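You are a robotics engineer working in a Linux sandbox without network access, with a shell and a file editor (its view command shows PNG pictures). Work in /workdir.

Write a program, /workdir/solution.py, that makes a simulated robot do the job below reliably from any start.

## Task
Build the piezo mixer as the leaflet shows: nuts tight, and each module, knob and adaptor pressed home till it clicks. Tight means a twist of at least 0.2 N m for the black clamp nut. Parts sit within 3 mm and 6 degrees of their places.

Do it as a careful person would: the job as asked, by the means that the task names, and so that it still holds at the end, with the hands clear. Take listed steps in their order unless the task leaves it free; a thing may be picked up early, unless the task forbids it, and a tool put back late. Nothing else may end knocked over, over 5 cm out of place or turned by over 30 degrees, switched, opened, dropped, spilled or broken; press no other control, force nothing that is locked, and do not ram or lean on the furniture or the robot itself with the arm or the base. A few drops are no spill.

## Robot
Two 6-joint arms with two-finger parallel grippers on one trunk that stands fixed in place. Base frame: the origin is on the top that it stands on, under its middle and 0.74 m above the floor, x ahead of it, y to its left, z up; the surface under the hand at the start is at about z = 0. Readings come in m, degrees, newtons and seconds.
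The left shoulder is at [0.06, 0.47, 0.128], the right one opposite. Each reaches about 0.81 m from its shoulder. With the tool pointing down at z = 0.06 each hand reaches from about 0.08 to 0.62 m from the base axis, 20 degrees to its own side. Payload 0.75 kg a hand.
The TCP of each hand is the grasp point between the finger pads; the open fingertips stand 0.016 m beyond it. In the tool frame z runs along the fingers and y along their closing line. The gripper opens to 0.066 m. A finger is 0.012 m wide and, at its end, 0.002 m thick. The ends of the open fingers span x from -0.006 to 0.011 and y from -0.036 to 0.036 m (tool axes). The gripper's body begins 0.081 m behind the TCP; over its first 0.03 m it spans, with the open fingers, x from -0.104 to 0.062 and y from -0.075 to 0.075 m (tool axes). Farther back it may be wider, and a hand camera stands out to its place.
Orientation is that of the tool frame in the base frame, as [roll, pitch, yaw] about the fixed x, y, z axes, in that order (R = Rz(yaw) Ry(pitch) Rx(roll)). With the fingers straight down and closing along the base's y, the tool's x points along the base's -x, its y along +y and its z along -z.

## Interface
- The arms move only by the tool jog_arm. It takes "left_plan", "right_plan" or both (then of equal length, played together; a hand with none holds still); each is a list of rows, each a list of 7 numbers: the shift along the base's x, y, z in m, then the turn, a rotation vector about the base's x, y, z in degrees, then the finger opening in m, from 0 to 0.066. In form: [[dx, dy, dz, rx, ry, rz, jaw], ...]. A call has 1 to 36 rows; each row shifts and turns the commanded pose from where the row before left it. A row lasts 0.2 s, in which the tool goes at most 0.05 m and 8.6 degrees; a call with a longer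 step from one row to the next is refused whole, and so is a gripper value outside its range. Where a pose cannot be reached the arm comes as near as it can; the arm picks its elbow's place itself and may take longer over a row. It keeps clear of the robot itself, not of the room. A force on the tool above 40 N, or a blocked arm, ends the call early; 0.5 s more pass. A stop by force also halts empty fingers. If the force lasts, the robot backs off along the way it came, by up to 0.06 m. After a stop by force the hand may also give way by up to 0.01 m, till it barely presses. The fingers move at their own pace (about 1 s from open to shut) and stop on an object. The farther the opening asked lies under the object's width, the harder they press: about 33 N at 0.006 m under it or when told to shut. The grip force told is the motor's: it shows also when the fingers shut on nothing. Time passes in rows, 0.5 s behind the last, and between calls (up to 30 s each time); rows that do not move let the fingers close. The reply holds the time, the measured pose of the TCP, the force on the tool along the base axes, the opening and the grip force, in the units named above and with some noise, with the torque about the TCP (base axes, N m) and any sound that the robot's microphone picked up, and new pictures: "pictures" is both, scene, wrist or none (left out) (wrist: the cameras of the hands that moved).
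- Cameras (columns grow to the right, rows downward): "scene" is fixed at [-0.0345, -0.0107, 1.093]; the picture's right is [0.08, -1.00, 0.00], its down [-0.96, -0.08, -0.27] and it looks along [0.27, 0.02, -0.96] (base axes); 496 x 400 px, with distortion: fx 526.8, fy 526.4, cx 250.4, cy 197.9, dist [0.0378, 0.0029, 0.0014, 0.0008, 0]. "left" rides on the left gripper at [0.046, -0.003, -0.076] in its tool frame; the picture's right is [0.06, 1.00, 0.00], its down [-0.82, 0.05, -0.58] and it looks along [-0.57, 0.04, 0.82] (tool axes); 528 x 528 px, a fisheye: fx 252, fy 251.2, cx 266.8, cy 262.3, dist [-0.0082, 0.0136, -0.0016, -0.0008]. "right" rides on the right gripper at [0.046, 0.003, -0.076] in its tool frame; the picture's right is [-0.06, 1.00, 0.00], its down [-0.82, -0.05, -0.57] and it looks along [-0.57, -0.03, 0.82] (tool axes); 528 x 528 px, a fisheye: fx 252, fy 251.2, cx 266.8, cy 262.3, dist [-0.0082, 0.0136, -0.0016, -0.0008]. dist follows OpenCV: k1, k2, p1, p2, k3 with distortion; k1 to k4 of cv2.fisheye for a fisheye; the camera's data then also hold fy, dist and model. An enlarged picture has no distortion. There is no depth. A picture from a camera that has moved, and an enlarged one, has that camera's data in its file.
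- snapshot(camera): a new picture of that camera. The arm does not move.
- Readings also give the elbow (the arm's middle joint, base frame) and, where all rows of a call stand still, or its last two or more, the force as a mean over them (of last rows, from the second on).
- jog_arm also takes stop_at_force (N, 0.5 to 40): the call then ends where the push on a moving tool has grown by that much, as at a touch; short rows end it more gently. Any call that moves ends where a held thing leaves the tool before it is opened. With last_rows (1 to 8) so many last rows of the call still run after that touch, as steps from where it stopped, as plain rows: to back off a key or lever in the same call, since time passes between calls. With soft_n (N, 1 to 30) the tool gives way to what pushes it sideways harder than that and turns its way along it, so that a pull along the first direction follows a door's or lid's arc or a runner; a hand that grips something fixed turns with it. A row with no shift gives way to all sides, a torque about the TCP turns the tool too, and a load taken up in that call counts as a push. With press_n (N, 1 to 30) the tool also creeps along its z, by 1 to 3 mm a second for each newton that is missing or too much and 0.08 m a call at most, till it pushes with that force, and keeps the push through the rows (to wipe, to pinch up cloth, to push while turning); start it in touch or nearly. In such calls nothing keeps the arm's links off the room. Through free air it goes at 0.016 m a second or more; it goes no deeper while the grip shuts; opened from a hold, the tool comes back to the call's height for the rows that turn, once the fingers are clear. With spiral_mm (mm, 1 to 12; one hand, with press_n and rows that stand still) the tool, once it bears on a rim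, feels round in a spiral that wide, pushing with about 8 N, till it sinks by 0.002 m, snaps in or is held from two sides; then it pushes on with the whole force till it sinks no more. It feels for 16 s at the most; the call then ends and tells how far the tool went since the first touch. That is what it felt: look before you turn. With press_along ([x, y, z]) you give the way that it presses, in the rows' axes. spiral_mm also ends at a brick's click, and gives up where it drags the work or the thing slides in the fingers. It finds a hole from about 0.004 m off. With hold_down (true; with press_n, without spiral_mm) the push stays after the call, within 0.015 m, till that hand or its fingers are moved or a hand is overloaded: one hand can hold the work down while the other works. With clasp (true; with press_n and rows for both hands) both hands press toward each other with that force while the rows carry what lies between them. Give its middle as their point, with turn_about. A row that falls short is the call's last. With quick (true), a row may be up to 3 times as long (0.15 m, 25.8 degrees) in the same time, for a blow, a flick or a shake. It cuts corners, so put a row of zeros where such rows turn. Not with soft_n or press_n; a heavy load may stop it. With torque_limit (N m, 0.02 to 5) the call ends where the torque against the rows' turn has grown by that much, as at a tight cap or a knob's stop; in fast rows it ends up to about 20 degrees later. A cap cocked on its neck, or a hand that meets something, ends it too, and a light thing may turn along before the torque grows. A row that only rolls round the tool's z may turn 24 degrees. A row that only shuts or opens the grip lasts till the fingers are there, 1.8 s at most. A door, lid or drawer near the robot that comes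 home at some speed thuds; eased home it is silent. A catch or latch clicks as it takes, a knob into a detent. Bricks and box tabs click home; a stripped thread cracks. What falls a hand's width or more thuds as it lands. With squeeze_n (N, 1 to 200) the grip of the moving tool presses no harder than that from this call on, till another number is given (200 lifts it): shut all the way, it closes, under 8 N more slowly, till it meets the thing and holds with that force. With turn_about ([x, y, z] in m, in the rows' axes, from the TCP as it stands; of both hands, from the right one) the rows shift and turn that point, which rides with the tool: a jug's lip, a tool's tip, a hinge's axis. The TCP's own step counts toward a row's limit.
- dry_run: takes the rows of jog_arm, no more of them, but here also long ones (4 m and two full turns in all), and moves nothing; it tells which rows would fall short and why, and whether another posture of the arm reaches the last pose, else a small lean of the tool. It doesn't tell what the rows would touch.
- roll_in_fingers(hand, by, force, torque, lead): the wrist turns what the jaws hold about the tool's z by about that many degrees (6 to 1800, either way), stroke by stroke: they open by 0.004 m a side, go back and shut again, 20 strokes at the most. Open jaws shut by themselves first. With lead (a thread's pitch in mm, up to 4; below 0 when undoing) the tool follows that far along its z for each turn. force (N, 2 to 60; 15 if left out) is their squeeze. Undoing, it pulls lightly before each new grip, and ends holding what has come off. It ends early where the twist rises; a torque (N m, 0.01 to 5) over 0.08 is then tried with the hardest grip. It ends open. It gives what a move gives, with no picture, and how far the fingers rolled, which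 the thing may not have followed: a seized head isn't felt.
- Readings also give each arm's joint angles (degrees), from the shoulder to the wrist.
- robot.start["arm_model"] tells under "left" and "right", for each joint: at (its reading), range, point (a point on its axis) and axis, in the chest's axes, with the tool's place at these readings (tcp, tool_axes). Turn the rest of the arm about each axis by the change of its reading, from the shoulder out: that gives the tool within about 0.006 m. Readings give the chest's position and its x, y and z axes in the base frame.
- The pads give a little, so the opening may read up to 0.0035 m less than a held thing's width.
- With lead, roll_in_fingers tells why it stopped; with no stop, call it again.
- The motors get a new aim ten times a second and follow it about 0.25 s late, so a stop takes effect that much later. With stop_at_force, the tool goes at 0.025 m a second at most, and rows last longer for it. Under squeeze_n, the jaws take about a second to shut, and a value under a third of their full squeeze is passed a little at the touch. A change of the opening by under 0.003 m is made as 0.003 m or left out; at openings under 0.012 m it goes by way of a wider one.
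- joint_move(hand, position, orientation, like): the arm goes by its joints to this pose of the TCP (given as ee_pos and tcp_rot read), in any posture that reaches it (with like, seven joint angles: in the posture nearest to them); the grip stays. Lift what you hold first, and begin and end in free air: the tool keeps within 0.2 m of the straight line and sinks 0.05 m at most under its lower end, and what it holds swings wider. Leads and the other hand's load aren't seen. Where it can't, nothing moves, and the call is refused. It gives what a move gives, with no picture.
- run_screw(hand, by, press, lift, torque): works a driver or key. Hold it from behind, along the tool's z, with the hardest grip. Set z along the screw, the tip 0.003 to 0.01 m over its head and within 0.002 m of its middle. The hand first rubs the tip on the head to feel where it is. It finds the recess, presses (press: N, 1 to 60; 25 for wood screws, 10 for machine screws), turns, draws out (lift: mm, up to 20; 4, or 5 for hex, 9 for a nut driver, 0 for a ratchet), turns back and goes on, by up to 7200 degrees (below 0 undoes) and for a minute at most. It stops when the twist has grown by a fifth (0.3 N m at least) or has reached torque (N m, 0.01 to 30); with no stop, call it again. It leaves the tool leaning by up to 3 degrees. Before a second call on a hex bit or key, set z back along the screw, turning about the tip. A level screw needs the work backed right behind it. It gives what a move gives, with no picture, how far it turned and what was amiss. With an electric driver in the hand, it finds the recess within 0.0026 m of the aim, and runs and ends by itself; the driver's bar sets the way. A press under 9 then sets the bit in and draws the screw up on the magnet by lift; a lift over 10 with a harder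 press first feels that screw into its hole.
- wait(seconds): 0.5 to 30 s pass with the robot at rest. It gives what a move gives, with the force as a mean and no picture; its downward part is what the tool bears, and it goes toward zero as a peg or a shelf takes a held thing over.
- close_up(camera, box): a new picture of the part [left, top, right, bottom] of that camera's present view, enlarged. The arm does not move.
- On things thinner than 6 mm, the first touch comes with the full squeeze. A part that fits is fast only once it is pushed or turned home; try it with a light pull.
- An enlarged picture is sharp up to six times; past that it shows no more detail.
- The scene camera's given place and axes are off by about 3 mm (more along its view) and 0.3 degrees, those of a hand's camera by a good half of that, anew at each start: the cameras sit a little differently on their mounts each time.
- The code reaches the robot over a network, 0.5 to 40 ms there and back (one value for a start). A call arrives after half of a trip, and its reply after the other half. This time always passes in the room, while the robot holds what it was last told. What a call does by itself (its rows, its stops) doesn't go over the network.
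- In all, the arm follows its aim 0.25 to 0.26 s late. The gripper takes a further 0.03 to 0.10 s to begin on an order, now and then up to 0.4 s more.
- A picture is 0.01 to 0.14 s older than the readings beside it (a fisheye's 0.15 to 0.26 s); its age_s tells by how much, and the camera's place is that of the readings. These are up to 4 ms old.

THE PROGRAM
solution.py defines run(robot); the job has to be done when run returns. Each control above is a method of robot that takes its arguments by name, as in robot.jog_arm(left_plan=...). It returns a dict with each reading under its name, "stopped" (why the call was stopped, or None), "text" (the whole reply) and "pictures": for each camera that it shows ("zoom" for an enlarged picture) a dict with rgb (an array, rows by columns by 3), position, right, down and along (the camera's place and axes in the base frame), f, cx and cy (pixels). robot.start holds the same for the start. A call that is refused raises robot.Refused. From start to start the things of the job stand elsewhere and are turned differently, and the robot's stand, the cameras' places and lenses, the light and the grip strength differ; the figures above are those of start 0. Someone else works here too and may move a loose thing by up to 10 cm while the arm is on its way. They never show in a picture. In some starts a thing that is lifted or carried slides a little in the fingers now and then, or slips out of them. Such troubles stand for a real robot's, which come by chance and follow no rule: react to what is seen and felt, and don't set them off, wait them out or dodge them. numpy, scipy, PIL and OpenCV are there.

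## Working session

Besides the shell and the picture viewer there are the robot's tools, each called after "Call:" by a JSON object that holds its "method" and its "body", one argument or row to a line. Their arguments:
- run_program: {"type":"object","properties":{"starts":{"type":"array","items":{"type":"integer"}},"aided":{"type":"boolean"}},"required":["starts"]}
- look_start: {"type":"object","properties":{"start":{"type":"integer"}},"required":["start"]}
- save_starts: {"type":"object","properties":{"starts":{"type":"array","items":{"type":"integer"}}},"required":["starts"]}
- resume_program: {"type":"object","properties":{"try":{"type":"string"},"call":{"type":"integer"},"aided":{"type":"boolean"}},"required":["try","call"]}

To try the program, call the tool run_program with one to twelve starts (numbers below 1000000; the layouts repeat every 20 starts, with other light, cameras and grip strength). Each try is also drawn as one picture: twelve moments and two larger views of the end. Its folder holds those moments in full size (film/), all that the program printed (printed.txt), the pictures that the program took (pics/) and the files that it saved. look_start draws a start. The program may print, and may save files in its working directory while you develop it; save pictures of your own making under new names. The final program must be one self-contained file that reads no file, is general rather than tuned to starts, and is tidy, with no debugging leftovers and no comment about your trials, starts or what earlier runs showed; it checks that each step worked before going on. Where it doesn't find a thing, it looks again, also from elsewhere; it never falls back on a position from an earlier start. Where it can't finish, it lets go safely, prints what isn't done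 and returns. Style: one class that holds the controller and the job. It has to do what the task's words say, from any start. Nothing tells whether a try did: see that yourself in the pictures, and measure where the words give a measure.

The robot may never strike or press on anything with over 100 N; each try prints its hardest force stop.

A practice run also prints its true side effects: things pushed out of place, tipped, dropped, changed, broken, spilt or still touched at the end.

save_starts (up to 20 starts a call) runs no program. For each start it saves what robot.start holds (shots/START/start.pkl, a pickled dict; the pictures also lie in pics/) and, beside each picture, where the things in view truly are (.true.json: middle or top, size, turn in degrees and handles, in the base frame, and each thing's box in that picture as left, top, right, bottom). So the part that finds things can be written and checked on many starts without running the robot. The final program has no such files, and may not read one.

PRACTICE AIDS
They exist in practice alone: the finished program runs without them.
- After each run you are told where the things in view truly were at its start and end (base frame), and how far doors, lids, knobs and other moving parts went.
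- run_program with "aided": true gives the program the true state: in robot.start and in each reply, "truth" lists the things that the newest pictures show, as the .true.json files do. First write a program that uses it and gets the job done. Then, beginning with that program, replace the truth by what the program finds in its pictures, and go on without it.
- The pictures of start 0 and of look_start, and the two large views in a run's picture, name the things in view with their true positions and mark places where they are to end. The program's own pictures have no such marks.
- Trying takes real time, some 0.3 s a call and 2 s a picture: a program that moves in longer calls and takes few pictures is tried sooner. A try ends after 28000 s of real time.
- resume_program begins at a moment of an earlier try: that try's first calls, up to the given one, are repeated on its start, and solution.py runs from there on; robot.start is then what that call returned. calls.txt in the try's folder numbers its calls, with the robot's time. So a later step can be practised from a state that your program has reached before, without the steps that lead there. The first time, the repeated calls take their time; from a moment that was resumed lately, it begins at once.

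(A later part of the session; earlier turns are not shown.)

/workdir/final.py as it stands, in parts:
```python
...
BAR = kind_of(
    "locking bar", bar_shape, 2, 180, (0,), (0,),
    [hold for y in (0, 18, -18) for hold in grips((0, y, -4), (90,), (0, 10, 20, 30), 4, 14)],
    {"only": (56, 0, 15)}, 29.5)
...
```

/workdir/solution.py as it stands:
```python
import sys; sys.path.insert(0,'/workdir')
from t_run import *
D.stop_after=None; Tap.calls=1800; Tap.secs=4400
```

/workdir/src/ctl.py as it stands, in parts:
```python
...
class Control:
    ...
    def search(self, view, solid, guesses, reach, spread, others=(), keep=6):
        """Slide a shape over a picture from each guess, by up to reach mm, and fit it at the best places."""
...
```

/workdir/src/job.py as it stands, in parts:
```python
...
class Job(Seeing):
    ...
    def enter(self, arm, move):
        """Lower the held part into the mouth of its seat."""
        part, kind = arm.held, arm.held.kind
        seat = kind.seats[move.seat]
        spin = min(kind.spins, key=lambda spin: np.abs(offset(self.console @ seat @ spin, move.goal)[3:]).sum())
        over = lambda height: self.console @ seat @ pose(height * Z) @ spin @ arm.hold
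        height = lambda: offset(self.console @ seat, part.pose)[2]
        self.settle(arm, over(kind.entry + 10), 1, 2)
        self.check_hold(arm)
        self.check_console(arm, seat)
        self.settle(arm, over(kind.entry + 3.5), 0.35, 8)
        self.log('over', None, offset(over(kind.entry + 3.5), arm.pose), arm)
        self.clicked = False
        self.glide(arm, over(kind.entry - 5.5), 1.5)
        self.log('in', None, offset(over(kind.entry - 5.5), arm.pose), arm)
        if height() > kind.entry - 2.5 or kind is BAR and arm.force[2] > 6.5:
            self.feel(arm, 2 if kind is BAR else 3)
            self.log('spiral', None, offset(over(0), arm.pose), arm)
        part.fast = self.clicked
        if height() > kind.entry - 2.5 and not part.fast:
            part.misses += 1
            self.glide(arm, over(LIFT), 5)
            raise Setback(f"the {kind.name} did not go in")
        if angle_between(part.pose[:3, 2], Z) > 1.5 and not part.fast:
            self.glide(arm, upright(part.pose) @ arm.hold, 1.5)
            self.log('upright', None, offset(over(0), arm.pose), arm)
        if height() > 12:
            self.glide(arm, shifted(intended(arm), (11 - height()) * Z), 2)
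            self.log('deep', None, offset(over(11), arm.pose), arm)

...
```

```bash
cd /workdir && cat src/see.py && cat src/parts.py
```

```text
from ctl import *
#--
class Seeing(Control):

    # ------------------------------------------------------------ finding the parts

    def ground(self, start, direction):
        """Where a ray first meets the table or something fixed on it."""
        fixed = [(self.built, self.console), (MAT, self.mat)]
        hits = [cast(solid, carry(inverse(frame), start), direction[None] @ frame[:3, :3]).min()
                for solid, frame in fixed]
        return start + direction * min(*hits, start[2] / max(-direction[2], 1e-3))

    def in_the_way(self, view, at, but=None):
        """The things around a point that may hide what lies there."""
        return view.others + [(solid, frame) for solid, frame in self.things(but) if solid is not MAT
                              and distance(solid, carry(inverse(frame), [at]))[0] < 90]

    def identify(self, view, at, kind, reach):
        """The best fit of a part of some kind, however it lies, near a point."""
        others = self.in_the_way(view, at)
        floors = {round(self.ground(at + (dx, dy, 100), -Z)[2]) for dx in (-6, 6) for dy in (-6, 6)}
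        lies = [shifted(lie, (*at[:2], floor)) for floor in {min(floors), max(floors)} for lie in kind.lies]
        rough = self.search(view, kind.rough, lies, reach, [60, 60, 4, 12, 12, 12], others, 8)
        if not rough.share:
            return rough
        if kind is MODULE and rough.share > 0.3:
            pivot = pose(carry(rough.pose, kind.shape.middle))
            rolls = [pivot @ pose(turn=yaw * Z) @ pose(turn=roll * rough.pose[:3, 0]) @ inverse(pivot) @ rough.pose
                     for roll in range(-24, 25, 8) for yaw in (0, 180)]
            starts = [shifted(roll, rise * unit(view.pose[:3, 3] - at)) for roll in rolls for rise in (-6, 0, 6)]
            rough = best_of(rough, self.search(view, kind.rough, starts, 10, [10, 10, 4, 6, 6, 6], others))
        start = knob_way_up(view, rough.pose) if kind is KNOB else rough.pose
        return best_of(*(fit_edges([(view, others)], kind.shape, start @ pose(turn=spin * Z), [5, 5, 3, 8, 8, 8], (4, 3, 2, 2))
                         for spin in ((0, 180) if kind is MODULE else (0,))))

    def note_colour(self, part, view, frame):
        if part.kind.painted:
            others = self.in_the_way(view, frame[:3, 3], part)
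            tint = tint_of(painted_pixels(view, part.kind.shape, frame, part.kind.painted, others))
            part.tint = np.maximum(part.tint, tint)

    def add_part(self, kind, fit):
        """Enter a part that was seen, unless a better find takes up its place."""
        middle = carry(fit.pose, [kind.shape.middle])
        rivals = [part for part in self.parts if distance(part.kind.shape, carry(inverse(part.pose), middle))[0] < 2
                  or distance(kind.shape, carry(inverse(fit.pose) @ part.pose, [part.kind.shape.middle]))[0] < 2]
        part = SimpleNamespace(kind=kind, pose=fit.pose, score=fit.score, tint=np.zeros(4),
                               width=0, misses=0, pushes=0, fast=False)
        if all(rival.score < fit.score for rival in rivals):
            self.parts = [other for other in self.parts if not any(other is rival for rival in rivals)] + [part]
        return part

    def nearest_arm(self, at):
        return min(self.arms.values(), key=lambda arm: np.linalg.norm(at - arm.shoulder) + 80 * arm.parked)

    def looks_at(self, at, radius):
        """Close pictures of a place from one side after another."""
        arm = self.nearest_arm(at)
        if arm.jaw < OPEN:
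            self.set_jaw(arm, OPEN)
        for turn in np.roll((40, -40, -120, 120, 0, 180), -self.setbacks):
            if self.view_from_above(arm, at, 190, wrapped(heading(at - arm.shoulder) + turn), ahead=18):
                yield self.picture(arm, at + radius * np.array([X, -X, Y, -Y]), 1.0)

    def examine(self, at, kinds):
        """Find out what lies near a point. A part counts if its shape fits the pictures from two sides."""
        looks = self.looks_at(at + 10 * Z, 10 + 1.3 * max(kind.shape.radius for kind in kinds))
        views, finds = [], []
        for view in itertools.islice(looks, 2):
            views.append(view)
            fits = [(kind, self.identify(view, at, kind, 6 + 0.75 * kind.shape.radius)) for kind in kinds]
            self.log('look', view, max(fits, key=lambda f: f[1].score)[1], fits, at)
            finds += [(kind, fit) for kind, fit in fits if fit.share > 0.52]
            if not finds:
                return
        verdicts = []
        for kind, fit in finds:
            fits = [fit]
            for view in views + views[::-1][1:]:
                fits.append(self.refine([view], kind.shape, fits[-1].pose, [2, 2, 2, 4, 4, 4], 3))
            shares, score = [fit.share for fit in fits[-2:]], fits[-2].score + fits[-1].score
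            self.log('both', None, kind.name, np.round(shares, 2), [round(fit.score) for fit in fits[-2:]], fits[-1].pose[:3, 3], round(fits[-1].pose[2, 2], 2))
            if len(views) == 2 and min(shares) > 0.55 and np.mean(shares) > 0.66 and score > 3.5 * kind.shape.radius:
                verdicts.append((score, kind, fits[-2:]))
        if verdicts:
            score, kind, fits = max(verdicts, key=lambda verdict: verdict[0])
            part = self.add_part(kind, SimpleNamespace(pose=max(fits, key=lambda fit: fit.score).pose, score=score))
            for view, fit in zip(views, fits[::-1]):
                self.note_colour(part, view, fit.pose)
                self.log('found', view, fit, part)

    def sights(self, view, on_console=False):
        """The places in a picture from above that show something not accounted for."""
        skip = (MAT, LEAFLET, self.built) if on_console else (MAT, LEAFLET)
        unknown = lambda: free_mask(view, [thing for thing in self.things() if not any(thing[0] is s for s in skip)], 10)
        free = free_mask(view, view.others, 2) * free_mask(view, [(LEAFLET, self.leaflet)], 15)
        corners = corner_map(view, free * unknown(), 5)
        for _ in range(40):
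            row, column = np.unravel_index(corners.argmax(), corners.shape)
            if corners[row, column] < 0.13:
                break
            cv2.circle(corners, (int(column), int(row)), 10, 0, -1)
            ray = view.pose[:3, :3] @ rays(view, (column, row))[0]
            at = self.ground(view.pose[:3, 3], ray)
            if (-90 < at[0] < 680 and abs(at[1]) < 550 and angle_between(ray, -Z) < 42
                    and all(np.linalg.norm(at - other) > 14 for other in self.examined)):
                self.examined.append(at)
                yield at
                corners *= unknown()

    def find_long(self, solid, guess, tops):
        """Look for the bar or the rack at a pose, then all around it, and then closely where it seems to be."""
        arm, best = self.nearest_arm(guess[:3, 3]), NO_FIT
        for away, reach, turn in ((250, 25, 6), (300, 110, 30), (250, 15, 3)):
            self.view_from_above(arm, guess[:3, 3], away, ahead=10)
            view = self.picture(arm, carry(guess, solid.edges[:, :3]), 1.2) if reach < 30 else self.picture(arm)
            guesses = [pose((*guess[:2, 3], top), (heading(guess[:3, 0]) + yaw) * Z)
                       for top in tops for yaw in range(-turn, turn + 1, 3)]
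            fit = self.search(view, solid, guesses, reach, [reach, reach, 1.5, 1, 0.5, 4], [(self.built, self.console)],
                              6 * len(tops))
            self.log('middle', view, fit, solid)
            if reach < 30:
                best = max(best, fit, key=lambda fit: fit.share)
            elif fit.share:
                guess = fit.pose
            if best.share > 0.68:
                break
        return best if self.sure(best, 0.62) else NO_FIT

    def find_bar(self):
        """Find the bar behind the console: on its supports, on the mat or on the table."""
        fit = self.find_long(BAR.shape, self.console @ pose((124, 0, -17.5)), (MAT_TOP + 18, MAT_TOP + 12, 12))
        if fit.share:
            self.add_part(BAR, fit)

    def find_rack(self):
        """Find the rack; the adaptors that are known to stand in it go with it."""
        fit = self.find_long(RACK, self.rack, (MAT_TOP + 28,))
        if fit.share:
            for part in self.parts:
                if part.kind is ADAPTOR and distance(RACK, carry(inverse(self.rack), [part.pose[:3, 3]]))[0] < 4:
                    part.pose = fit.pose @ inverse(self.rack) @ part.pose
            self.rack = fit.pose

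    def stations(self, wide):
        """The places over which the cameras are held to search the table, and by which hand."""
        far = self.mat[0, 3] + 150
        rows = [(x, 280) for x in np.linspace(far, 80, 3)]
        if wide:
            rows = [(x, y) for x in np.linspace(40, far + 60, 4) for y in (110, 400)]
        return [(arm, np.array([x, y * arm.sign, 10])) for arm in self.arms.values() for x, y in rows]

    def survey(self):
        views = []
        for arm in self.arms.values():
            self.calibrate(arm)
            views += [self.picture(arm) for other, place in self.stations(False)
                      if other is arm and self.view_from_above(arm, place, 330)]
        self.rack = self.console @ pose((-125, 0, -7.5))
        for y in RACK_HOLES:
            self.add_part(ADAPTOR, SimpleNamespace(pose=self.rack @ pose(y * Y), score=0))
        self.find_rack()
        self.find_bar()
        fit = fit_edges([(view, view.others) for view in views], LEAFLET, self.leaflet, [12, 15, 1, 0.3, 3, 2],
                        np.geomspace(22, 2, 9))
        self.leaflet = fit.pose
        for view in views: self.log('leaflet', view, fit)
        for view in views[::-1]:
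            for at in self.sights(view):
                self.examine(at, (MODULE, KNOB, NUT))

    def look_into(self, kind, socket):
        """Enter the part that stands in a seat or in the rack, if there is one."""
        for view in itertools.islice(self.looks_at(socket[:3, 3] + 15 * Z, 10 + 1.3 * kind.shape.radius), 2):
            fit = self.fit_in_socket([view], kind, socket)
            self.log('socket', view, fit, SimpleNamespace(kind=kind, pose=socket, tint=np.zeros(4)))
            if self.sure(fit, 0.65):
                return self.note_colour(self.add_part(kind, fit), view, fit.pose)

    def leads(self, kind, near):
        """Places at which a missing part may lie, from the likeliest on.

        Right beside other things a part does not stand out, so the ground around a point is gone over in any case.
        """
        by_distance = lambda places: sorted(places, key=lambda place: np.linalg.norm(place[1] - near))
        places = [(self.nearest_arm(near), near), *by_distance(self.stations(False)), *by_distance(self.stations(True))]
        for arm, place in places:
            if self.view_from_above(arm, place, 300, (0, 40, -40)[self.setbacks % 3]):
                self.set_jaw(arm, OPEN)
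                view = self.picture(arm)
                self.log('hunt', view, NO_FIT)
                yield from self.sights(view)
                if place is near:
                    for dx, dy in itertools.product((0, 1, -1), repeat=2):
                        yield self.ground(near + (8 + kind.shape.radius) * np.array([dx, dy, 0]) + 100 * Z, -Z)
                if np.linalg.norm(place - self.console[:3, 3]) < 220:
                    yield from self.sights(view, on_console=True)

    def hunt(self, kind):
        """Search until each empty seat of a kind has its part, beginning where one went missing."""
        near = (self.console[:3, 3] if self.last_seen is None else self.last_seen) * (1, 1, 0) + 10 * Z
        self.last_seen, self.examined = None, []
        if np.linalg.norm(near[:2] - self.console[:2, 3]) < 160:
            self.console = self.find_console(self.nearest_arm(near))
        sockets = [self.console @ seat for seat in self.unfilled[kind.name].values()]
        if kind is BAR:
            self.find_bar()
        if kind is ADAPTOR:
            self.find_rack()
            sockets += [self.rack @ pose(y * Y) for y in RACK_HOLES]
        for socket in sorted(sockets, key=lambda socket: np.linalg.norm(socket[:3, 3] - near)):
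            close = np.linalg.norm(socket[:2, 3] - near[:2]) < 20 + 40 * self.setbacks
            taken = any(np.linalg.norm((part.pose - socket)[:2, 3]) < 6 for part in self.needed(kind))
            if close and not taken and self.lacking(kind):
                self.look_into(kind, socket)
        kinds = [kind] + [other for other in (MODULE, KNOB, NUT) if other is not kind and self.unfilled[other.name]]
        for at in self.leads(kind, near) if self.lacking(kind) else ():
            self.examine(at, kinds)
            if not self.lacking(kind):
                break

    # ------------------------------------------------------------ looking closely

    def details(self, arm, kind, frame, margin=1.3):
        """Enlarged pictures of a part; of a long one, its ends and its middle."""
        points = carry(frame, kind.rough.edges[:, :3])
        if kind is not BAR:
            return [self.picture(arm, points, margin)]
        pieces = [points[np.abs(kind.rough.edges[:, 1] - y) < 30] for y in (-100, 0, 100)]
        camera = inverse(arm.pose @ arm.mount)
        return [self.picture(arm, piece, margin) for piece in pieces
                if in_picture(arm.lens, project(arm.lens, carry(camera, piece)), 12).mean() > 0.3]

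    def refine(self, views, solid, start, spread, reach, but=None, axes=np.eye(4)):
        """Fit a shape near a pose. Bevels give false fits along the line of sight, so it is tried at three depths."""
        sights = [(view, self.in_the_way(view, start[:3, 3], but)) for view in views]
        ray = carry(start, solid.middle) - views[-1].pose[:3, 3]
        pixels = reach * views[-1].focal[0] / np.linalg.norm(ray)
        fit = fit_edges(sights, solid, start, spread, np.geomspace(max(pixels, 4), 2.5, 6), start, axes)
        return best_of(fit, *(fit_edges(sights, solid, shifted(fit.pose, depth * unit(ray)), spread, (5, 4, 3, 2.5), start, axes)
                              for depth in (-2, 2)))

    def scan(self, views, part, frames, spread, axes=np.eye(4)):
        """Fit a part wherever its outline matches best around some poses, at one depth after another."""
        solid, view, back = part.kind.shape, views[-1], inverse(views[-1].pose)
        sights = [(view, self.in_the_way(view, part.pose[:3, 3], part)) for view in views]
        others = [(other, back @ frame) for other, frame in sights[-1][1]]
        ray = carry(part.pose, solid.middle) - view.pose[:3, 3]
        pixels = 8 * view.focal[0] / np.linalg.norm(ray)
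        best = NO_FIT
        for depth in range(-10, 11, 2):
            matches = [match for frame in frames for match in slide_edges(
                view, solid, back @ shifted(frame, depth * unit(ray)), others, pixels, 2, 1)]
            if matches:
                start = view.pose @ max(matches, key=lambda match: match[0])[1]
                best = best_of(best, fit_edges(sights, solid, start, spread, (7, 5, 4, 3, 2.5), start, axes))
        return best

    def fit_near(self, views, part):
        """Fit a part that another hand, or this one from elsewhere, may have seen some millimetres off."""
        fit = self.refine(views, part.kind.shape, part.pose, [4, 4, 3, 3, 3, 5], 5, part)
        fit = best_of(fit, self.scan(views, part, [part.pose, pose(part.pose[:3, 3], fit.pose[:3, :3])], [3, 3, 3, 3, 3, 5]))
        return self.refine(views, part.kind.shape, fit.pose, [1, 1, 0.7, 0.7, 0.7, 1], 1, part)

    def fit_in_socket(self, views, kind, socket, but=None):
        """Fit a part that stands in its seat or in the rack, however deep."""
        return best_of(*(self.refine(views, kind.shape, socket @ pose(height * Z), [0.8, 0.8, 3, 1.5, 1.5, 1], 2, but)
                         for height in np.arange(-4, kind.entry, 4)))

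    def fit_held(self, views, part, tool):
        """Fit a held part where it was in the fingers, or where it may have slid or swung between their pads."""
        solid, pads, down = part.kind.shape, tool @ pose(10 * Z), unit(tool[2, :3] * (-1, 0, -1))
        still = best_of(*(self.refine(views, solid, shifted(part.pose, side * tool[:3, 1]), [1, 0.7, 1, 0.4, 1, 0.4], 1.5,
                                      part, tool) for side in (0, -1.3, 1.3)))
        starts = [pads @ pose(slide * down, swing * Y) @ inverse(pads) @ still.pose
                  for slide, swing in ((0, 0), (4, 0), (8, 0), (3, 8), (3, -8))]
        slid = best_of(*(self.refine(views, solid, start, PLAY, 2.5, part, tool) for start in starts),
                       self.scan(views, part, [part.pose], PLAY, tool))
        self.log('held', views[-1], slid if slid.score > 1.15 * still.score else still, part, still, slid)
        return slid if slid.score > 1.15 * still.score else still

    def check_hold(self, arm):
        """Learn how a held part sits in the fingers; tells how far it has slid, or None if it is not to be seen."""
        part = arm.held
        views = self.details(arm, part.kind, part.pose, 1.25)
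        fit = self.fit_held(views, part, arm.pose)
        if fit.share < 0.5:
            views = self.details(arm, part.kind, part.pose, 2)
            far = self.scan(views, part, [shifted(part.pose, slide * arm.pose[:3, 2]) for slide in (-14, 14)], PLAY, arm.pose)
            self.log('far', views[-1], far, part)
            fit = far if far.share > 0.6 else fit
        if not self.sure(fit, 0.5):
            return None
        change = offset(part.pose, fit.pose)
        part.pose, arm.hold = fit.pose, inverse(fit.pose) @ arm.pose
        self.note_colour(part, views[-1], part.pose)
        return np.abs(change).max()

    def check_console(self, arm, seat):
        """Learn where the console stands as this hand sees it from here."""
        at = carry(self.console, (min(seat[0, 3], 25), seat[1, 3], 0))
        view = self.picture(arm, at + [(x, y, 0) for x in (-50, 50) for y in (-50, 50)], 1.0)
        around, start = moved(self.built, -seat[:3, 3]), self.console @ seat
        fit = fit_edges([(view, view.others + self.loose())], around, start, [3, 3, 1.5, 0.3, 0.3, 1])
        if fit.share < 0.6:
            wider = self.search(view, around, [start @ pose(turn=yaw * Z) for yaw in (0, -3, 3)], 20,
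                                [15, 15, 1.5, 0.3, 0.3, 3], self.loose())
            fit = wider if wider.score > 1.2 * fit.score else fit
        self.log('console', view, fit, around, start)
        if not self.sure(fit, 0.45):
            self.console = self.find_console(arm)
            raise Setback("the console was not where it had been")
        self.console = fit.pose @ inverse(seat)
from arm import *
#--
# ---------------------------------------------------------------- the kit
# x points away from the robot. The console's, the rack's and the bar's origins lie on their tops,
# a module's under its plate, a knob's and a nut's at the bottom, an adaptor's at the foot of its body.

COLOURS = ("red", "yellow", "green", "blue", "white")
SLOTS = (72, 36, 0, -36, -72)
JACKS = [(-54, y) for y in SLOTS[:4]]
STUDS = [(56, 106), (56, -106)]
RACK_HOLES = (66, 22, -22, -66)


def console_shape(step):
    return shape(
        step, boxes=[(-75, 75, -122, 122, -35, 0)],
        rods=[(*jack, 7.5, 0, 2) for jack in JACKS]
        + [(*stud, *rod) for stud in STUDS for rod in ((7, 0, 3.3), (3, 3.3, 31))],
        frames=[frame for y in SLOTS for frame in ((-12.6, 52.6, y - 12.6, y + 12.6, 0),
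                                                   (-34, -27, y - 13, y + 13, 0.3))],
        rings=[(*jack, 4.7, 2) for jack in JACKS] + [(*stud, 2, 32.5) for stud in STUDS])


def module_shape(step):
    return shape(step, boxes=[(-32, 32, -12, 12, -24.4, 0), (-42, 43, -17, 17, 0, 2.5), (-1.8, 21.8, -6, 6, 2.5, 18)],
                 rods=[(-25, 0, 5, 2.5, 4.3), (-25, 0, 3, 4.3, 13.9)], frames=[(-30, 30, -10, 10, -26.4)],
                 rings=[(-25, 0, 2, 14.9)])


def knob_shape(step):
    return shape(step, rods=[(0, 0, 9.5, 0, 16.6), (0, 0, 8.3, 17.8, 17.85)], rings=[(0, 0, 9.5, 10.4), (0, 0, 3.1, 0)])


def nut_shape(step):
    return shape(step, rods=[(0, 0, 12.65, 3.5, 14), (0, 0, 7, 0, 3.5)], rings=[(0, 0, 3.5, 14)])


def bar_shape(step):
    return shape(step, boxes=[(-7, 7, -118, 118, -12, 0)], rings=[(0, y, 4, 0) for _, y in STUDS])


def adaptor_shape(step):
    return shape(step, rods=[(0, 0, 3.17, -25, 0), (0, 0, 6.9, 0, 25.7), (0, 0, 4.1, 25.7, 34)], rings=[(0, 0, 1.7, 34)])


def rack_shape(step):
    return shape(step, boxes=[(-12, 12, -82, 82, -28, 0)])


def finger_shape(gap):
    """Both fingers in the tool's frame, as stairs of boxes."""
    boxes = []
    for low, high in ((8, 16), (-2, 8), (-14, -2), (-30, -14), (-48, -30), (-75, -48)):
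        back = 16 - (low + high) / 2
        wide, thick = 5.5 + 0.3 * back, min(2 + 0.33 * back, 21)
        boxes += [(2 - wide, 2 + wide, *sorted((side * gap / 2, side * (gap / 2 + thick))), low, high)
                  for side in (-1, 1)]
    return shape(12, boxes=boxes)


@functools.lru_cache
def hand_balls(gap):
    """The hand's surface as balls in the tool's frame; they swell with the distance from the fingertips."""
    corners = lambda x0, x1, y0, y1, z: [(x, y, z) for x in (x0, x1) for y in (y0, y1)]
    slices = []
    for back in (0, 3, 6, 9, 13, 17, 22, 28, 35, 43, 52, 62, 74, 88):
        wide, thick = 5.3 + 0.3 * back, min(2 + 0.33 * back, 21)
        slices += [(2.5 - wide, 2.5 + wide, side * gap / 2, side * (gap / 2 + thick), 16 - back) for side in (-1, 1)]
    for *sides, z0, z1 in ((-32, 32, -75, 75, -110, -75), (32, 62, -22, 22, -115, -70),
                           (-106, -32, -25, 25, -140, -92), (-45, 45, -45, 45, -240, -110)):
        slices += [(*sides, z) for z in np.linspace(z0, z1, 2 + (z1 - z0) // 25)]
    points = np.vstack([np.vstack([corners(*s), frame_points(*s, 3.5 + (16 - s[4]) / 9)[:, :3]]) for s in slices])
    return np.column_stack([points, np.clip(0.07 * (6 - points[:, 2]), 0, 10)])


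MAT_TOP, CONSOLE_TOP = 9.0, 44.5
CONSOLE, RACK = console_shape(2), rack_shape(3)
MAT = shape(10, boxes=[(-160, 160, -340, 340, -MAT_TOP, 0)])
LEAFLET = shape(8, boxes=[(0, 3, -210, 210, 0, 297)])
WALLS = shape(200, boxes=[(370, 600, -900, 900, 0, 900), (305, 600, -900, 900, 330, 440),  # from the mat; with the sill
                          (-900, 600, -900, -640, 0, 900)])
POLE = shape(50, rods=[(0, 0, 50, 0, 90), (0, 0, 25, 90, 800)])
ARM_BASE = shape(50, rods=[(0, 0, 120, 0, 60), (0, 0, 85, 60, 170)])


HUES = unit(np.array([(1, -0.05), (0.1, -1), (-0.9, -0.43), (-0.62, 0.78)]))  # as log(R / G) and log(B / G)
PALEST = np.array([0.2, 0.2, 0.2, 0.33])                                      # below these a part is white


def tint_of(colours):
    """How strongly some pixels show red, yellow, green and blue; glare may have bleached most of them."""
    if len(colours) < 30:
        return np.zeros(4)
    chroma = np.log((colours[:, [0, 2]] + 8) / (colours[:, [1]] + 8))
    return np.percentile(chroma @ HUES.T - np.abs(chroma @ (HUES[:, ::-1] * (1, -1)).T), 75, axis=0)


def colour_of(tint):
    return COLOURS[np.argmax(np.r_[tint - PALEST, 0])]


def knob_way_up(view, frame):
    """A knob's pose, turned over if the end that faces the camera calls for it: only the bottom has a hole."""
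    local = inverse(view.pose) @ frame
    facing = -unit(carry(local, (0, 0, 9))) @ local[:3, 2]
    light = [np.median(sample(view.soft, project(view, carry(local, ring_points(0, 0, r, 17.85 * (facing > 0), 1)[:, :3])))
                       .sum(axis=1)) for r in (1.5, 5.5)]
    if abs(facing) > 0.35 and (light[0] < 0.85 * light[1]) == (facing > 0):
        return frame @ pose(17.85 * Z, 180 * X)
    return frame


def resting(solid, turn):
    """The pose of a shape that lies on the origin, turned by a rotation vector."""
    frame = pose(turn=turn)
    return shifted(frame, -carry(frame, solid.middle) * (1, 1, 0) - carry(frame, solid.edges[:, :3])[:, 2].min() * Z)


def grips(at, yaws, leans, depth, width):
    """Poses of the TCP in a part's frame, with the fingertips a depth beyond a point and the width they meet."""
    return [(hand_pose(at, yaw, sign * lean) @ pose((-2.5, 0, depth - 16)), width)
            for yaw in yaws for lean in leans for sign in ((1, -1) if lean else (1,))]


def kind_of(name, make, step, symmetry, tilts, rests, holds, seats, entry, top=None, painted=()):
    """All that is known of one kind of part.

    symmetry: turning it by this angle about its z changes nothing. tilts: how it may be found lying.
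    rests: how it may be set down. entry: its height over the seat when it first meets the console.
    top: where to press on it till it clicks. painted: the pieces of its shape that show its colour.
    """
    solid = make(step)

    def lying(tilts, step):
        yaws = lambda tilt: range(0, 360 if tilt % 180 else max(symmetry, step), step)
        return [pose(turn=yaw * Z) @ resting(solid, tilt * X) for tilt in tilts for yaw in yaws(tilt)]

    widths, holds = [width for _, width in holds], np.array([hold for hold, _ in holds])
    rests, spins = np.array(lying(rests, 30)), np.array([pose(turn=spin * Z) for spin in range(0, 360, symmetry)])
    return SimpleNamespace(
        name=name, shape=solid, rough=make(3 * step), round=symmetry < 20, painted=painted,
        spins=spins,
        lies=lying(tilts, 20 if solid.radius < 30 else 10 if solid.radius < 80 else 4), rests=rests,
        holds=holds, widths=widths,
        seats={label: pose(at) for label, at in seats.items()}, entry=entry, top=top)


MODULE = kind_of(
    "module", module_shape, 1.5, 360, (0, 78, -78), (0, 78, -78),
    grips((10, 0, 11.5), (0, 180), (0, 10, 20), 6.5, 12)
    + grips((10, 0, 11.5), (90, -90), (0, 15, 33, 39, 45, 58, 72), 5.5, 23.6)
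    + [(pose((10, 0, -4.2), side * 90 * X) @ hold, width)
       for side in (1, -1) for hold, width in grips((0, 0, 0), (0, 180), (0, 15, 30), 4, 44.4)],
    {colour: (20, y, 0) for colour, y in zip(COLOURS, SLOTS)}, 26.4, painted=(1, 2))
BAR = kind_of(
    "locking bar", bar_shape, 2, 180, (0,), (0,),
    [hold for y in (0, 18, -18) for hold in grips((0, y, -4), (90,), (0, 10, 20, 30), 4, 14)],
    {"only": (56, 0, 15)}, 29.5)
NUT = kind_of(
    "clamp nut", nut_shape, 0.8, 15, (0, 30), (0,),
    grips((-2, 0, 10), (0,), (0, 15, 30, 45), 4.5, 25.6),
    {side: (*stud, 15) for side, stud in zip(("left", "right"), STUDS)}, 17.5)
KNOB = kind_of(
    "knob", knob_shape, 0.7, 15, (0, 90, 180), (0, 90),
    grips((0, 0, 10), (0,), (0, 10, 20, 40, 45, 50, 70, 90, 135, 160), 4.5, 19),
    {colour: (-5, y, 5) for colour, y in zip(COLOURS, SLOTS)}, 9.9, top=(0, 0, 17.85), painted=(0, 1))
ADAPTOR = kind_of(
    "adaptor", adaptor_shape, 0.8, 15, (90,), (90,),
    grips((0, 0, 17), (0,), (0, 10, 20, 40, 45, 50, 90), 4, 13.8),
    {f"IN {n + 1}": (*jack, 3) for n, jack in enumerate(JACKS)}, 25, top=(0, 0, 34))
PUSH = 33     # the most with which a part is pressed home, N
NUDGE = 15    # and with which the bar is helped down its studs
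TWIST = 0.3   # what a tight nut must withstand by the wrist's reading, N m
STROKE = 320  # how far the wrist turns a nut with one grip
STEPS = (MODULE, BAR, NUT, KNOB, ADAPTOR)
```

```bash
cd /workdir && cat t_run.py | head -120; ls runs | tail -40; grep -h "^.* in " runs/047_start375/log.txt | head -30
```

```text
import sys; sys.path.insert(0,'/workdir')
from harness import *
import job, parts, glob, os, time, traceback
from job import *
NAMES={n:v for n,v in vars(parts).items() if isinstance(v,SimpleNamespace)}
for n,k in list(NAMES.items()):
    if hasattr(k,'rough'): NAMES[n+'.shape']=k.shape; NAMES[n+'.rough']=k.rough
IDS={id(v):n for n,v in NAMES.items()}
class Pk(pickle.Pickler):
    def persistent_id(s,o): return IDS.get(id(o)) if isinstance(o,SimpleNamespace) else None
class Un(pickle.Unpickler):
    def persistent_load(s,n): return NAMES[n]
def nm(p): return f"{colour_of(p.tint) if p.kind.painted else ''} {p.kind.name}".strip()
def ps(F): return f"{np.round(F[:3,3],1)} tilt {angle_between(F[:3,2],Z):.0f} yaw {heading(F[:3,0]):.0f}"
class D(Job):
    stop_after=None; keep=[]
    def ck(s):
        r=s.robot; s.robot=None
        for a in s.arms.values(): a.lens.soft=None; a.lens.rgb=None; a.lens.ridges={}
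        with open(f"ck_{r.lastn}_{r.last['t']:.1f}.pkl",'wb') as f: Pk(f).dump((r.lastn,s.__dict__))
        s.robot=r; print(f'== checkpoint {r.lastn} t={r.last["t"]:.0f} cpu={time.process_time():.0f}')
    def step(s,kind):
        if s.unfilled[kind.name]: super().step(kind)
        if kind.name==s.stop_after: raise Stop()
    def take(s,kind):
        if s.robot.last: s.ck()
        return super().take(kind)
    def deliver(s,arm):
        if s.robot.last: s.ck()
        return super().deliver(arm)
    def survey(s):
        if s.console is None: s._survey()
        if s.stop_after=='survey': s.ck(); raise Stop()
    def _survey(s):
        if s.console is None:
            Job.survey(s)
            print('console',ps(s.console))
            for p in s.parts: print('  ',nm(p),ps(p.pose),round(p.score),p.tint)
    def log(s,tag,view,x,*r):
        n=s.robot.n; p=r[0] if r and hasattr(r[0],'kind') else None; t=f'[{n}] {tag}'
        if view is not None:
            solid=p.kind.shape if p else {'cal':s.built,'leaflet':LEAFLET}.get(tag)
            if tag=='console': solid=r[0]
            if tag=='middle': solid=r[0]
            if tag=='look': solid=[k for k,f in r[0] if f is x][0].shape
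            count[0]=n
            if tag in('leaflet','found'): s.k=getattr(s,'k',0)+1; tag0=tag; tag=f'{tag}{s.k:02d}'
            show(view,[(solid,x.pose,view.others)] if x.share else [],f'{tag} {n} {x.share:.2f}')
            if tag in KEEP:
                v=SimpleNamespace(**{**vars(view),'soft':None,'ridges':{}})
                with open(f'view_{n:04d}_{tag}.pkl','wb') as f: Pk(f).dump(dict(view=v,fit=x,part=p,console=s.console,built=s.built,parts=s.parts,mat=s.mat,extra=r[1:]))
            if tag=='cal': return
            if tag=='look': print(t,np.round(r[1]),' '.join(f'{k.name[:4]} {f.share:.2f}/{f.score:.0f}' for k,f in r[0]),ps(x.pose) if x.share else ''); return
            if tag=='console': print(t,f'{x.share:.2f}',offset(r[1],x.pose)); return
            print(t,nm(p) if p else '',f'{x.share:.2f}/{x.score:.0f}',ps(x.pose) if x.share else '','d',offset(p.pose,x.pose) if p and x.share and 'found' not in tag else '',*[f'{e.share:.2f}/{e.score:.0f}' if hasattr(e,'share') else e for e in r[1:]])
        elif tag in QUIET: pass
        elif tag=='move': print(t,nm(p),x.arm.side,f'w{x.width} tilt {tilt_of(p.pose@x.hold):.0f}->{tilt_of(x.goal@x.hold):.0f} cost {x.cost:.0f}',x.seat or ps(x.goal))
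        elif tag=='press': print(t,r[1],'F',r[0].force,'in console',np.round(carry(inverse(s.console),(r[0].pose@inverse(r[0].hold))[:3,3]),1),brief(x)[:300])
        else: print(t,x,*[f'F {e.force} gap {e.gap:.1f}' if hasattr(e,'gap') else e for e in r])
QUIET=('travel','settle','lower','push')
KEEP=('inspect','near','held','seated','look')
def run(robot,cls=D):
    t=robot.start['t']
    if t>0.5:
        st=os.getcwd().split('_')[-1]; f=min(sorted(glob.glob(f'/workdir/runs/*_{st}/ck_[0-9]*_*.pkl'))[::-1],key=lambda f:round(abs(float(f.split('_')[-1][:-4])-t)/2)); print(t); n,d=Un(open(f,'rb')).load(); print('loaded',f)
        c=cls.__new__(cls); c.__dict__.update(d); c.robot=Tap(robot,n)
    else: c=cls(Tap(robot))
    out=sys.stdout; sys.stdout=open('log.txt','w',buffering=1)
    try: c.run()
    except Stop: pass
    except Exception: traceback.print_exc(file=sys.stdout)
    sys.stdout=out
    L=open('log.txt').read().split('\n'); print('\n'.join([l[:150] for l in L if l.startswith(('Trying','Giving','Traceback','Not done'))][:12]))
    print('end calls',c.robot.n,'t',round(c.robot.last['t']),'cpu',round(time.process_time()),'rss',__import__('resource').getrusage(0).ru_maxrss//1024,'left',{k:list(v) for k,v in c.unfilled.items() if v})
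044_start316
044_start317
044_start318
044_start319
044_start332
044_start334
044_start338
044_start339
045_start313
045_start314
045_start332
045_start338
045_start341
045_start343
045_start346
045_start350
046_start360
046_start361
046_start362
046_start363
046_start364
046_start365
046_start366
046_start367
046_start368
046_start369
046_start370
046_start371
047_start372
047_start373
047_start374
047_start375
047_start376
047_start377
047_start378
047_start379
047_start382
047_start383
047_start387
047_start394
[177] in [ 0.22 -0.55  1.53  0.19  0.11 -0.09] F [1.2 2.8 1.3] gap 11.2
[238] in [-0.6   0.06 -0.3  -0.01  0.08 -0.2 ] F [-0.8  0.1  1.3] gap 23.2
[299] in [-0.51 -0.51 -5.44  0.01 -0.19 -0.23] F [ 0.1 -0.4 14.5] gap 23.2
[300] jog_arm {'press_n': 9, 'press_along': [0, 0, -1], 'spiral_mm': 3} the left tool went since the first touch: [-0.0009, 0.001, -0.0166] | stopped in row 8 (left hand): it sank and bears again, or is held from two sides; the commanded pose is now the measured one
[353] in [-0.07  0.26  0.89  0.32 -0.23 -0.01] F [0.3 0.2 1.4] gap 23.2
[434] in [-0.23 -1.35 -2.91  0.14 -0.08  0.02] F [ 1.9  0.1 15. ] gap 23.2
[442] jog_arm {} stops so far: 1, the hardest at 40 N | stopped in row 3 (right hand): the force on the tool passed its limit at 40 N (the readings are from after the stop); the commanded pose is now the measured one
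Trying again: the right hand stopped: stopped in row 3 (right hand): the force on the tool passed its limit at 40 N (the readings are from after the stop); the commanded pose is now the measured one.
[486] in [-0.18 -0.29 -0.36  0.08 -0.09  0.03] F [0.2 2.1 1. ] gap 11.2
[529] in [-0.74  0.33 -0.05 -0.13  0.09 -0.12] F [1.1 1.  1. ] gap 13.3
[573] in [-0.05 -0.23  0.13  0.16 -0.15 -0.01] F [0.4 1.5 1.6] gap 24.9
[639] jog_arm {'torque_limit': 0.15} stops so far: 1, the hardest at 40 N | stopped in row 25 (right hand): the torque grew by the amount asked; the commanded pose is now the measured one
[704] in [ 0.53  0.01 -0.4  -0.09  0.07  0.36] F [ 0.5 -0.9  1.9] gap 24.3
[771] jog_arm {'torque_limit': 0.15} stops so far: 1, the hardest at 40 N | stopped in row 23 (left hand): the torque grew by the amount asked; the commanded pose is now the measured one
[810] in [-0.69 -0.8  -4.15  0.23 -0.08  0.26] F [0.5 0.7 9.3] gap 17.9
[811] jog_arm {'press_n': 9, 'press_along': [0, 0, -1], 'spiral_mm': 3} the left tool went since the first touch: [0.0001, 0.001, -0.0078] | stops so far: 1, the hardest at 40 N | stopped in row 8 (left hand): it sank and bears again, or is held from two sides; the commanded pose is now the measured one
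[847] in [-0.18 -0.38 -3.67  0.01 -0.32  0.09] F [ 0.1  0.5 11.2] gap 17.9
[848] jog_arm {'press_n': 9, 'press_along': [0, 0, -1], 'spiral_mm': 3} the left tool went since the first touch: [0.0003, 0.0001, -0.0067] | stops so far: 1, the hardest at 40 N | stopped in row 8 (left hand): it sank and bears again, or is held from two sides; the commanded pose is now the measured one
[882] in [-0.3   0.19  0.28  0.04 -0.32 -0.12] F [ 1.2 -0.3  1.2] gap 17.9
[920] in [-0.27 -0.43 -1.62 -0.29 -0.03  0.18] F [0.5 2.5 2.5] gap 18.1
[1023] in [-0.41  0.1  -0.83 -0.09 -0.19 -0.  ] F [1.4 1.1 3. ] gap 17.9
[1056] in [-0.09 -0.21  1.9  -0.19  0.14 -0.12] F [1.  3.9 3.4] gap 12.7
[1088] in [-0.24 -0.03  0.3  -0.16 -0.16  0.08] F [ 1.3 -1.1  2.1] gap 12.7
[1120] in [ 0.05  0.    1.06 -0.04 -0.38  0.03] F [ 0.2 -0.1  2.1] gap 12.7
[1151] in [-0.08 -0.7  -1.2  -0.27 -0.09  0.32] F [ 1.5 -1.4  4.2] gap 12.5
```

```bash
cd /workdir && cat > tmp/instat.py <<'EOF'
import re,glob,sys
rows=[]
for f in sorted(glob.glob('runs/04[467]_*/log.txt')):
    L=open(f).read().split('\n'); kind=None
    for i,l in enumerate(L):
        m=re.match(r'\[\d+\] move (.*?) (left|right) w',l)
        if m: kind=m.group(1).split()[-1]
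        m=re.match(r'\[(\d+)\] in \[(.*?)\] F \[(.*?)\] gap',l)
        if m:
            o=[float(x) for x in m.group(2).split()]; F=[float(x) for x in m.group(3).split()]
            sp='spiral' in L[i+1]
            nxt=[x for x in L[i+1:i+14]]
            bad=next((x[:70] for x in nxt if x.startswith('Trying')),'')
            rows.append((kind,f.split('/')[1],m.group(1),o[2],F[2],sp,bad))
import collections
for k in ('module','bar','nut','knob','adaptor'):
    R=[r for r in rows if r[0]==k]
    print(k,len(R),'spiral',sum(r[5] for r in R))
    for r in R:
        if (r[4]>5.5 and not r[5]) or r[6]: print('   ',r)
EOF
python tmp/instat.py
```

```text
module 182 spiral 19
    ('module', '044_start313', '457', -3.42, 13.9, True, 'Trying again: the module is not quite home.')
    ('module', '044_start318', '253', -0.16, 1.4, False, 'Trying again: the module slipped out of the right hand.')
    ('module', '044_start332', '176', -0.57, 2.3, False, 'Trying again: the module is not where it had been.')
    ('module', '046_start363', '429', -2.81, 9.1, False, '')
    ('module', '046_start371', '402', -1.12, 1.3, False, 'Trying again: the locking bar slipped out of the right hand.')
    ('module', '047_start375', '434', -2.91, 15.0, False, 'Trying again: the right hand stopped: stopped in row 3 (right hand): t')
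    ('module', '047_start379', '153', -0.65, 1.6, False, 'Trying again: the module is not where it had been.')
    ('module', '047_start379', '383', -3.06, 12.6, True, 'Trying again: the module is not where it had been.')
    ('module', '047_start379', '467', -0.26, 7.6, False, '')
    ('module', '047_start394', '165', -0.96, 2.3, False, 'Trying again: the module is not where it had been.')
bar 44 spiral 4
    ('bar', '044_start314', '359', -3.06, 9.8, True, 'Trying again: the locking bar is not quite home.')
    ('bar', '046_start362', '659', -3.23, 9.2, False, 'Trying again: the locking bar did not go in.')
    ('bar', '046_start362', '684', -4.2, 14.2, False, 'Trying again: the locking bar did not go in.')
    ('bar', '046_start363', '468', -2.85, 12.3, False, 'Trying again: the locking bar did not go down on its studs.')
    ('bar', '046_start363', '531', 2.96, 1.1, False, 'Trying again: the locking bar did not go down on its studs.')
    ('bar', '046_start367', '503', -3.28, 9.9, False, 'Trying again: the locking bar did not go in.')
    ('bar', '046_start367', '556', -3.41, 13.6, False, 'Trying again: the locking bar did not go in.')
    ('bar', '046_start367', '581', -3.39, 12.6, False, 'Trying again: the locking bar did not go in.')
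    ('bar', '046_start367', '628', -2.61, 2.9, False, 'Trying again: the locking bar did not go down on its studs.')
nut 76 spiral 5
    ('nut', '044_start314', '551', -5.71, 12.2, True, 'Trying again: the clamp nut did not go in.')
    ('nut', '044_start314', '586', -5.79, 15.8, True, 'Trying again: the clamp nut did not go in.')
    ('nut', '044_start314', '624', -8.2, 17.4, True, 'Trying again: the clamp nut is not to be seen on its stud.')
    ('nut', '044_start314', '674', -1.71, 9.5, False, 'Trying again: the clamp nut is not to be seen on its stud.')
    ('nut', '046_start361', '584', -2.98, 6.3, False, '')
    ('nut', '047_start377', '666', -2.75, 8.5, False, '')
knob 177 spiral 53
    ('knob', '044_start313', '919', -4.34, 13.0, True, 'Trying again: the left hand stopped: stopped in row 5 (left hand): the')
    ('knob', '044_start315', '860', -0.77, 1.9, False, 'Trying again: the right hand stopped: out of reach.')
    ('knob', '044_start339', '764', -3.98, 14.1, True, 'Trying again: the knob is not where it had been.')
    ('knob', '046_start360', '836', -3.1, 11.5, True, 'Trying again: the fingers did not close well on the knob.')
    ('knob', '046_start362', '1111', -2.96, 11.7, False, '')
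    ('knob', '046_start364', '878', -4.41, 10.6, True, 'Trying again: the knob is not quite home.')
    ('knob', '046_start365', '915', -2.75, 13.3, False, '')
    ('knob', '046_start368', '849', -2.97, 12.6, False, '')
    ('knob', '046_start370', '724', -2.99, 10.8, False, '')
    ('knob', '047_start374', '645', -2.9, 11.3, False, '')
    ('knob', '047_start375', '920', -1.62, 2.5, False, 'Trying again: the fingers did not close well on the knob.')
    ('knob', '047_start377', '904', -2.55, 13.2, False, '')
adaptor 141 spiral 1
    ('adaptor', '044_start313', '1087', 0.36, 1.5, False, 'Trying again: the right hand stopped: stopped in row 4 (right hand): t')
    ('adaptor', '044_start313', '1127', 0.81, 1.8, False, 'Trying again: the adaptor slipped out of the right hand.')
    ('adaptor', '044_start313', '1427', -0.36, 0.9, False, 'Trying again: the fingers met something on their way to the adaptor.')
    ('adaptor', '044_start338', '1061', -1.91, 2.3, False, 'Trying again: the adaptor is not quite home.')
    ('adaptor', '046_start360', '1049', -0.73, 2.8, False, 'Trying again: the adaptor is not quite home.')
```

```bash
cd /workdir && cat > tmp/spstat.py <<'EOF'
import re,glob,sys
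for f in sorted(glob.glob('runs/04[467]_*/log.txt')):
    L=open(f).read().split('\n'); kind=None
    for i,l in enumerate(L):
        m=re.match(r'\[\d+\] move (.*?) (left|right) w',l)
        if m: kind=m.group(1).split()[-1]
        m=re.match(r'\[(\d+)\] in \[(.*?)\] F \[(.*?)\] gap',l)
        if m and 'spiral' in L[i+1]:
            o=[float(x) for x in m.group(2).split()]; F=[float(x) for x in m.group(3).split()]
            s=re.search(r'touch: \[(.*?)\]',L[i+1]); d=[round(1000*float(x),1) for x in s.group(1).split(',')] if s else None
            why=re.search(r'hand\): (.*?)(;|$)',L[i+1])
            bad=next((x[14:60] for x in L[i+1:i+10] if x.startswith('Trying')),'')
            if kind!='knob' or (d and d[2]>-3): print(kind,f.split('/')[1],m.group(1),o[2],F[2],d,(why.group(1)[:30] if why else ''),bad)
EOF
python tmp/spstat.py
```

```text
adaptor 044_start312 954 -4.5 1.1 [1.9, -3.3, -6.9] it sank and bears again, or is 
module 044_start313 457 -3.42 13.9 None  the module is not quite home.
bar 044_start314 359 -3.06 9.8 [-3.3, 2.9, -7.7] it sank and bears again, or is 
nut 044_start314 551 -5.71 12.2 None  the clamp nut did not go in.
nut 044_start314 586 -5.79 15.8 None  the clamp nut did not go in.
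nut 044_start314 624 -8.2 17.4 None  the clamp nut is not to be seen on its stud.
nut 044_start314 725 -3.18 8.2 None  
module 044_start318 339 -3.67 7.5 [-2.0, 0.3, -16.1] it sank and bears again, or is 
nut 044_start318 685 -3.05 8.1 [-0.2, 0.7, -8.8] it sank and bears again, or is 
module 044_start332 296 -6.69 17.3 [-0.1, 0.1, -16.7] it sank and bears again, or is 
bar 044_start332 476 -2.97 13.1 [1.1, 1.7, -28.6] it sank and bears again, or is 
knob 044_start334 708 -3.55 3.4 [0.2, -0.5, -1.7] it sank and bears again, or is 
module 044_start338 445 -3.3 13.9 [-0.7, -0.9, -15.9] it sank and bears again, or is 
knob 044_start338 866 -4.28 1.2 [0.2, -0.6, -1.0] it sank and bears again, or is 
module 046_start361 243 -3.14 8.6 [-0.3, -0.4, -16.0] it sank and bears again, or is 
module 046_start363 244 -4.88 0.4 [-0.1, -0.1, -6.2] it sank and bears again, or is 
module 046_start364 268 -3.8 10.9 [-1.5, 1.5, -16.3] it sank and bears again, or is 
module 046_start367 239 -3.65 0.3 [-1.4, -1.6, -16.5] it sank and bears again, or is 
module 046_start369 286 -3.0 0.9 [-0.3, 0.0, -8.2] it sank and bears again, or is 
module 046_start370 206 -9.01 -0.5 [-0.2, -0.4, -7.1] it sank and bears again, or is 
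module 046_start371 275 -4.01 13.7 [-0.5, -1.7, -14.5] it sank and bears again, or is 
module 047_start375 299 -5.44 14.5 [-0.9, 1.0, -16.6] it sank and bears again, or is 
module 047_start378 345 -3.79 3.9 [-0.6, 0.1, -16.7] it sank and bears again, or is 
bar 047_start378 523 -3.46 9.2 [-0.6, 0.7, -17.0] it sank and bears again, or is 
module 047_start379 383 -3.06 12.6 [1.4, 4.0, -7.9] it sank and bears again, or is 
module 047_start383 236 -4.1 0.6 [-0.7, 2.4, -16.5] it sank and bears again, or is 
bar 047_start383 473 -2.23 8.6 [0.4, -3.6, -29.2] it sank and bears again, or is 
module 047_start387 217 -3.02 0.3 [-0.2, 1.6, -2.1] it sank and bears again, or is 
module 047_start387 275 -7.3 16.7 [-1.3, -1.6, -16.5] it sank and bears again, or is 
module 047_start387 336 -3.26 13.4 [-1.0, 2.1, -14.6] it sank and bears again, or is 
module 047_start394 281 -3.69 5.2 [0.1, 0.5, -6.5] it sank and bears again, or is 
```

```bash
cd /workdir && python - <<'EOF'
import sys; sys.path.insert(0,'tmp')
s=open('src/job.py').read()
a="if height() > kind.entry - 2.5 or kind is BAR and arm.force[2] > 6.5:"
assert s.count(a)==1
open('src/job.py','w').write(s.replace(a,"if height() > kind.entry - 2.5 or arm.force[2] > 6.5:"))
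EOF
python build.py && wc -l final.py && python -m pyflakes final.py 2>&1 | head; sed -n 1,140p final.py
```

```text
1767 lines; longest 131
1767 final.py
python3.13: No module named pyflakes
"""Builds the piezo mixer: five modules, the locking bar, two clamp nuts, five knobs and four adaptors.

The hand cameras are first calibrated on the console. Each part is then found by fitting its shape to the
edges in the pictures, gripped (set down and gripped anew if it lies awkwardly), checked in the fingers,
pressed or screwed home, and looked at once more in its seat.
"""
import functools
import itertools
from types import SimpleNamespace

import cv2
import numpy as np
from scipy.optimize import least_squares
from scipy.spatial.transform import Rotation

# ---------------------------------------------------------------- poses
# Lengths are in mm and angles in degrees; a pose is a 4 x 4 matrix.

X, Y, Z = np.eye(3)


def unit(v):
    return v / np.maximum(np.linalg.norm(v, axis=-1, keepdims=True), 1e-12)


def pose(at=(0, 0, 0), turn=(0, 0, 0)):
    """The pose at a point, turned by a rotation vector or a rotation matrix."""
    result = np.eye(4)
    turn = np.asarray(turn, float)
    result[:3, :3] = turn if turn.ndim == 2 else cv2.Rodrigues(np.radians(turn))[0]
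    result[:3, 3] = at
    return result


def inverse(frame):
    return pose(-frame[:3, :3].T @ frame[:3, 3], frame[:3, :3].T)


def carry(frame, points):
    return np.asarray(points, float) @ frame[:3, :3].T + frame[:3, 3]


def shifted(frame, by):
    return pose(frame[:3, 3] + by, frame[:3, :3])


def upright(frame):
    """A pose that leans a little, set straight."""
    return pose(frame[:3, 3], np.degrees(np.cross(frame[:3, 2], Z))) @ pose(turn=frame[:3, :3])


def turn_of(frame):
    return Rotation.from_matrix(frame[:3, :3]).as_rotvec(degrees=True)


def offset(start, end):
    """Shift and turn from one pose to another, in the axes of the first."""
    step = inverse(start) @ end
    return np.r_[step[:3, 3], turn_of(step)]


def angle_between(a, b):
    return np.degrees(np.arccos(np.clip(unit(a) @ unit(b), -1, 1)))


def heading(v):
    return np.degrees(np.arctan2(v[1], v[0]))


def wrapped(angle):
    return (angle + 180) % 360 - 180


# ---------------------------------------------------------------- cameras

def view_of(picture):
    """A picture with its lens and its camera's pose as the robot reads it."""
    axes = np.column_stack([picture["right"], picture["down"], picture["along"]])
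    u, _, vt = np.linalg.svd(axes)
    return SimpleNamespace(
        rgb=picture["rgb"],
        soft=cv2.GaussianBlur(picture["rgb"].astype(np.float32), (0, 0), 0.9),
        size=np.array(picture["rgb"].shape[1::-1]),
        focal=np.array([picture["f"], picture.get("fy", picture["f"])]),
        centre=np.array([picture["cx"], picture["cy"]]),
        dist=list(picture["dist"]) if picture.get("model") == "fisheye" else None,
        pose=pose(1000 * np.asarray(picture["position"]), u @ vt),
        ridges={})


def project(view, points):
    """Pixels of points given in the camera's frame."""
    flat, depth = points[:, :2], points[:, 2:]
    if view.dist:
        radius = np.maximum(np.linalg.norm(flat, axis=1, keepdims=True), 1e-9)
        theta = np.arctan2(radius, depth)
        flat = flat / radius * theta * np.polyval([*view.dist[::-1], 1], np.minimum(theta, 1.3) ** 2)
    else:
        flat = flat / np.maximum(depth, 1e-3)
    return flat * view.focal + view.centre


def rays(view, pixels):
    """Unit directions, in the camera's frame, of pixels."""
    aim = np.asarray(pixels, float).reshape(-1, 2)
    flat = (aim - view.centre) / view.focal
    if not view.dist:
        return unit(np.column_stack([flat, np.ones(len(flat))]))
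    for _ in range(4):
        theta = np.linalg.norm(flat, axis=1, keepdims=True)
        result = np.hstack([flat * np.sinc(theta / np.pi), np.cos(theta)])
        flat = flat + (aim - project(view, result)) / view.focal
    return result


def in_picture(view, pixels, margin=4):
    inside = np.all((pixels > margin) & (pixels < view.size - 1 - margin), axis=1)
    if view.dist:
        inside &= np.linalg.norm((pixels - view.centre) / view.focal, axis=1) < 1.04
    return inside


def sample(image, pixels):
    """Interpolated values of an image at an array of pixels."""
    grid = pixels.reshape(len(pixels), -1, 2).astype(np.float32)
    values = cv2.remap(image, grid, None, cv2.INTER_LINEAR, borderMode=cv2.BORDER_REPLICATE)
    return values.reshape(pixels.shape[:-1] + image.shape[2:])


# ---------------------------------------------------------------- shapes

def line_points(a, b, step):
    a, b = np.array(a, float), np.array(b, float)
    count = max(1, round(np.linalg.norm(b - a) / step))
    return np.hstack([a + np.outer((np.arange(count) + 0.5) / count, b - a), np.tile(unit(b - a), (count, 1))])


def frame_points(x0, x1, y0, y1, z, step):
    corners = [(x0, y0, z), (x1, y0, z), (x1, y1, z), (x0, y1, z)]
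    return np.vstack([line_points(corners[i - 1], corners[i], step) for i in range(4)])
```

```bash
cd /workdir && cp final.py solution.py && cp final.py old/final_v2.py && python -c "import solution; print(solution.run)" && grep -n "self.log\|print(\|open(\|TODO\|trial\|start [0-9]" solution.py
```

```text
<function run at 0x7fd34218aac0>
1737:                print(f"Trying again: {setback}.")
1751:            print(f"The {arm.side} hand stays where it is: {setback}.")
1759:            print(f"Giving up: {setback}.")
1763:        print("Not done: " + "; ".join(undone) if undone else "The mixer is built.")
```

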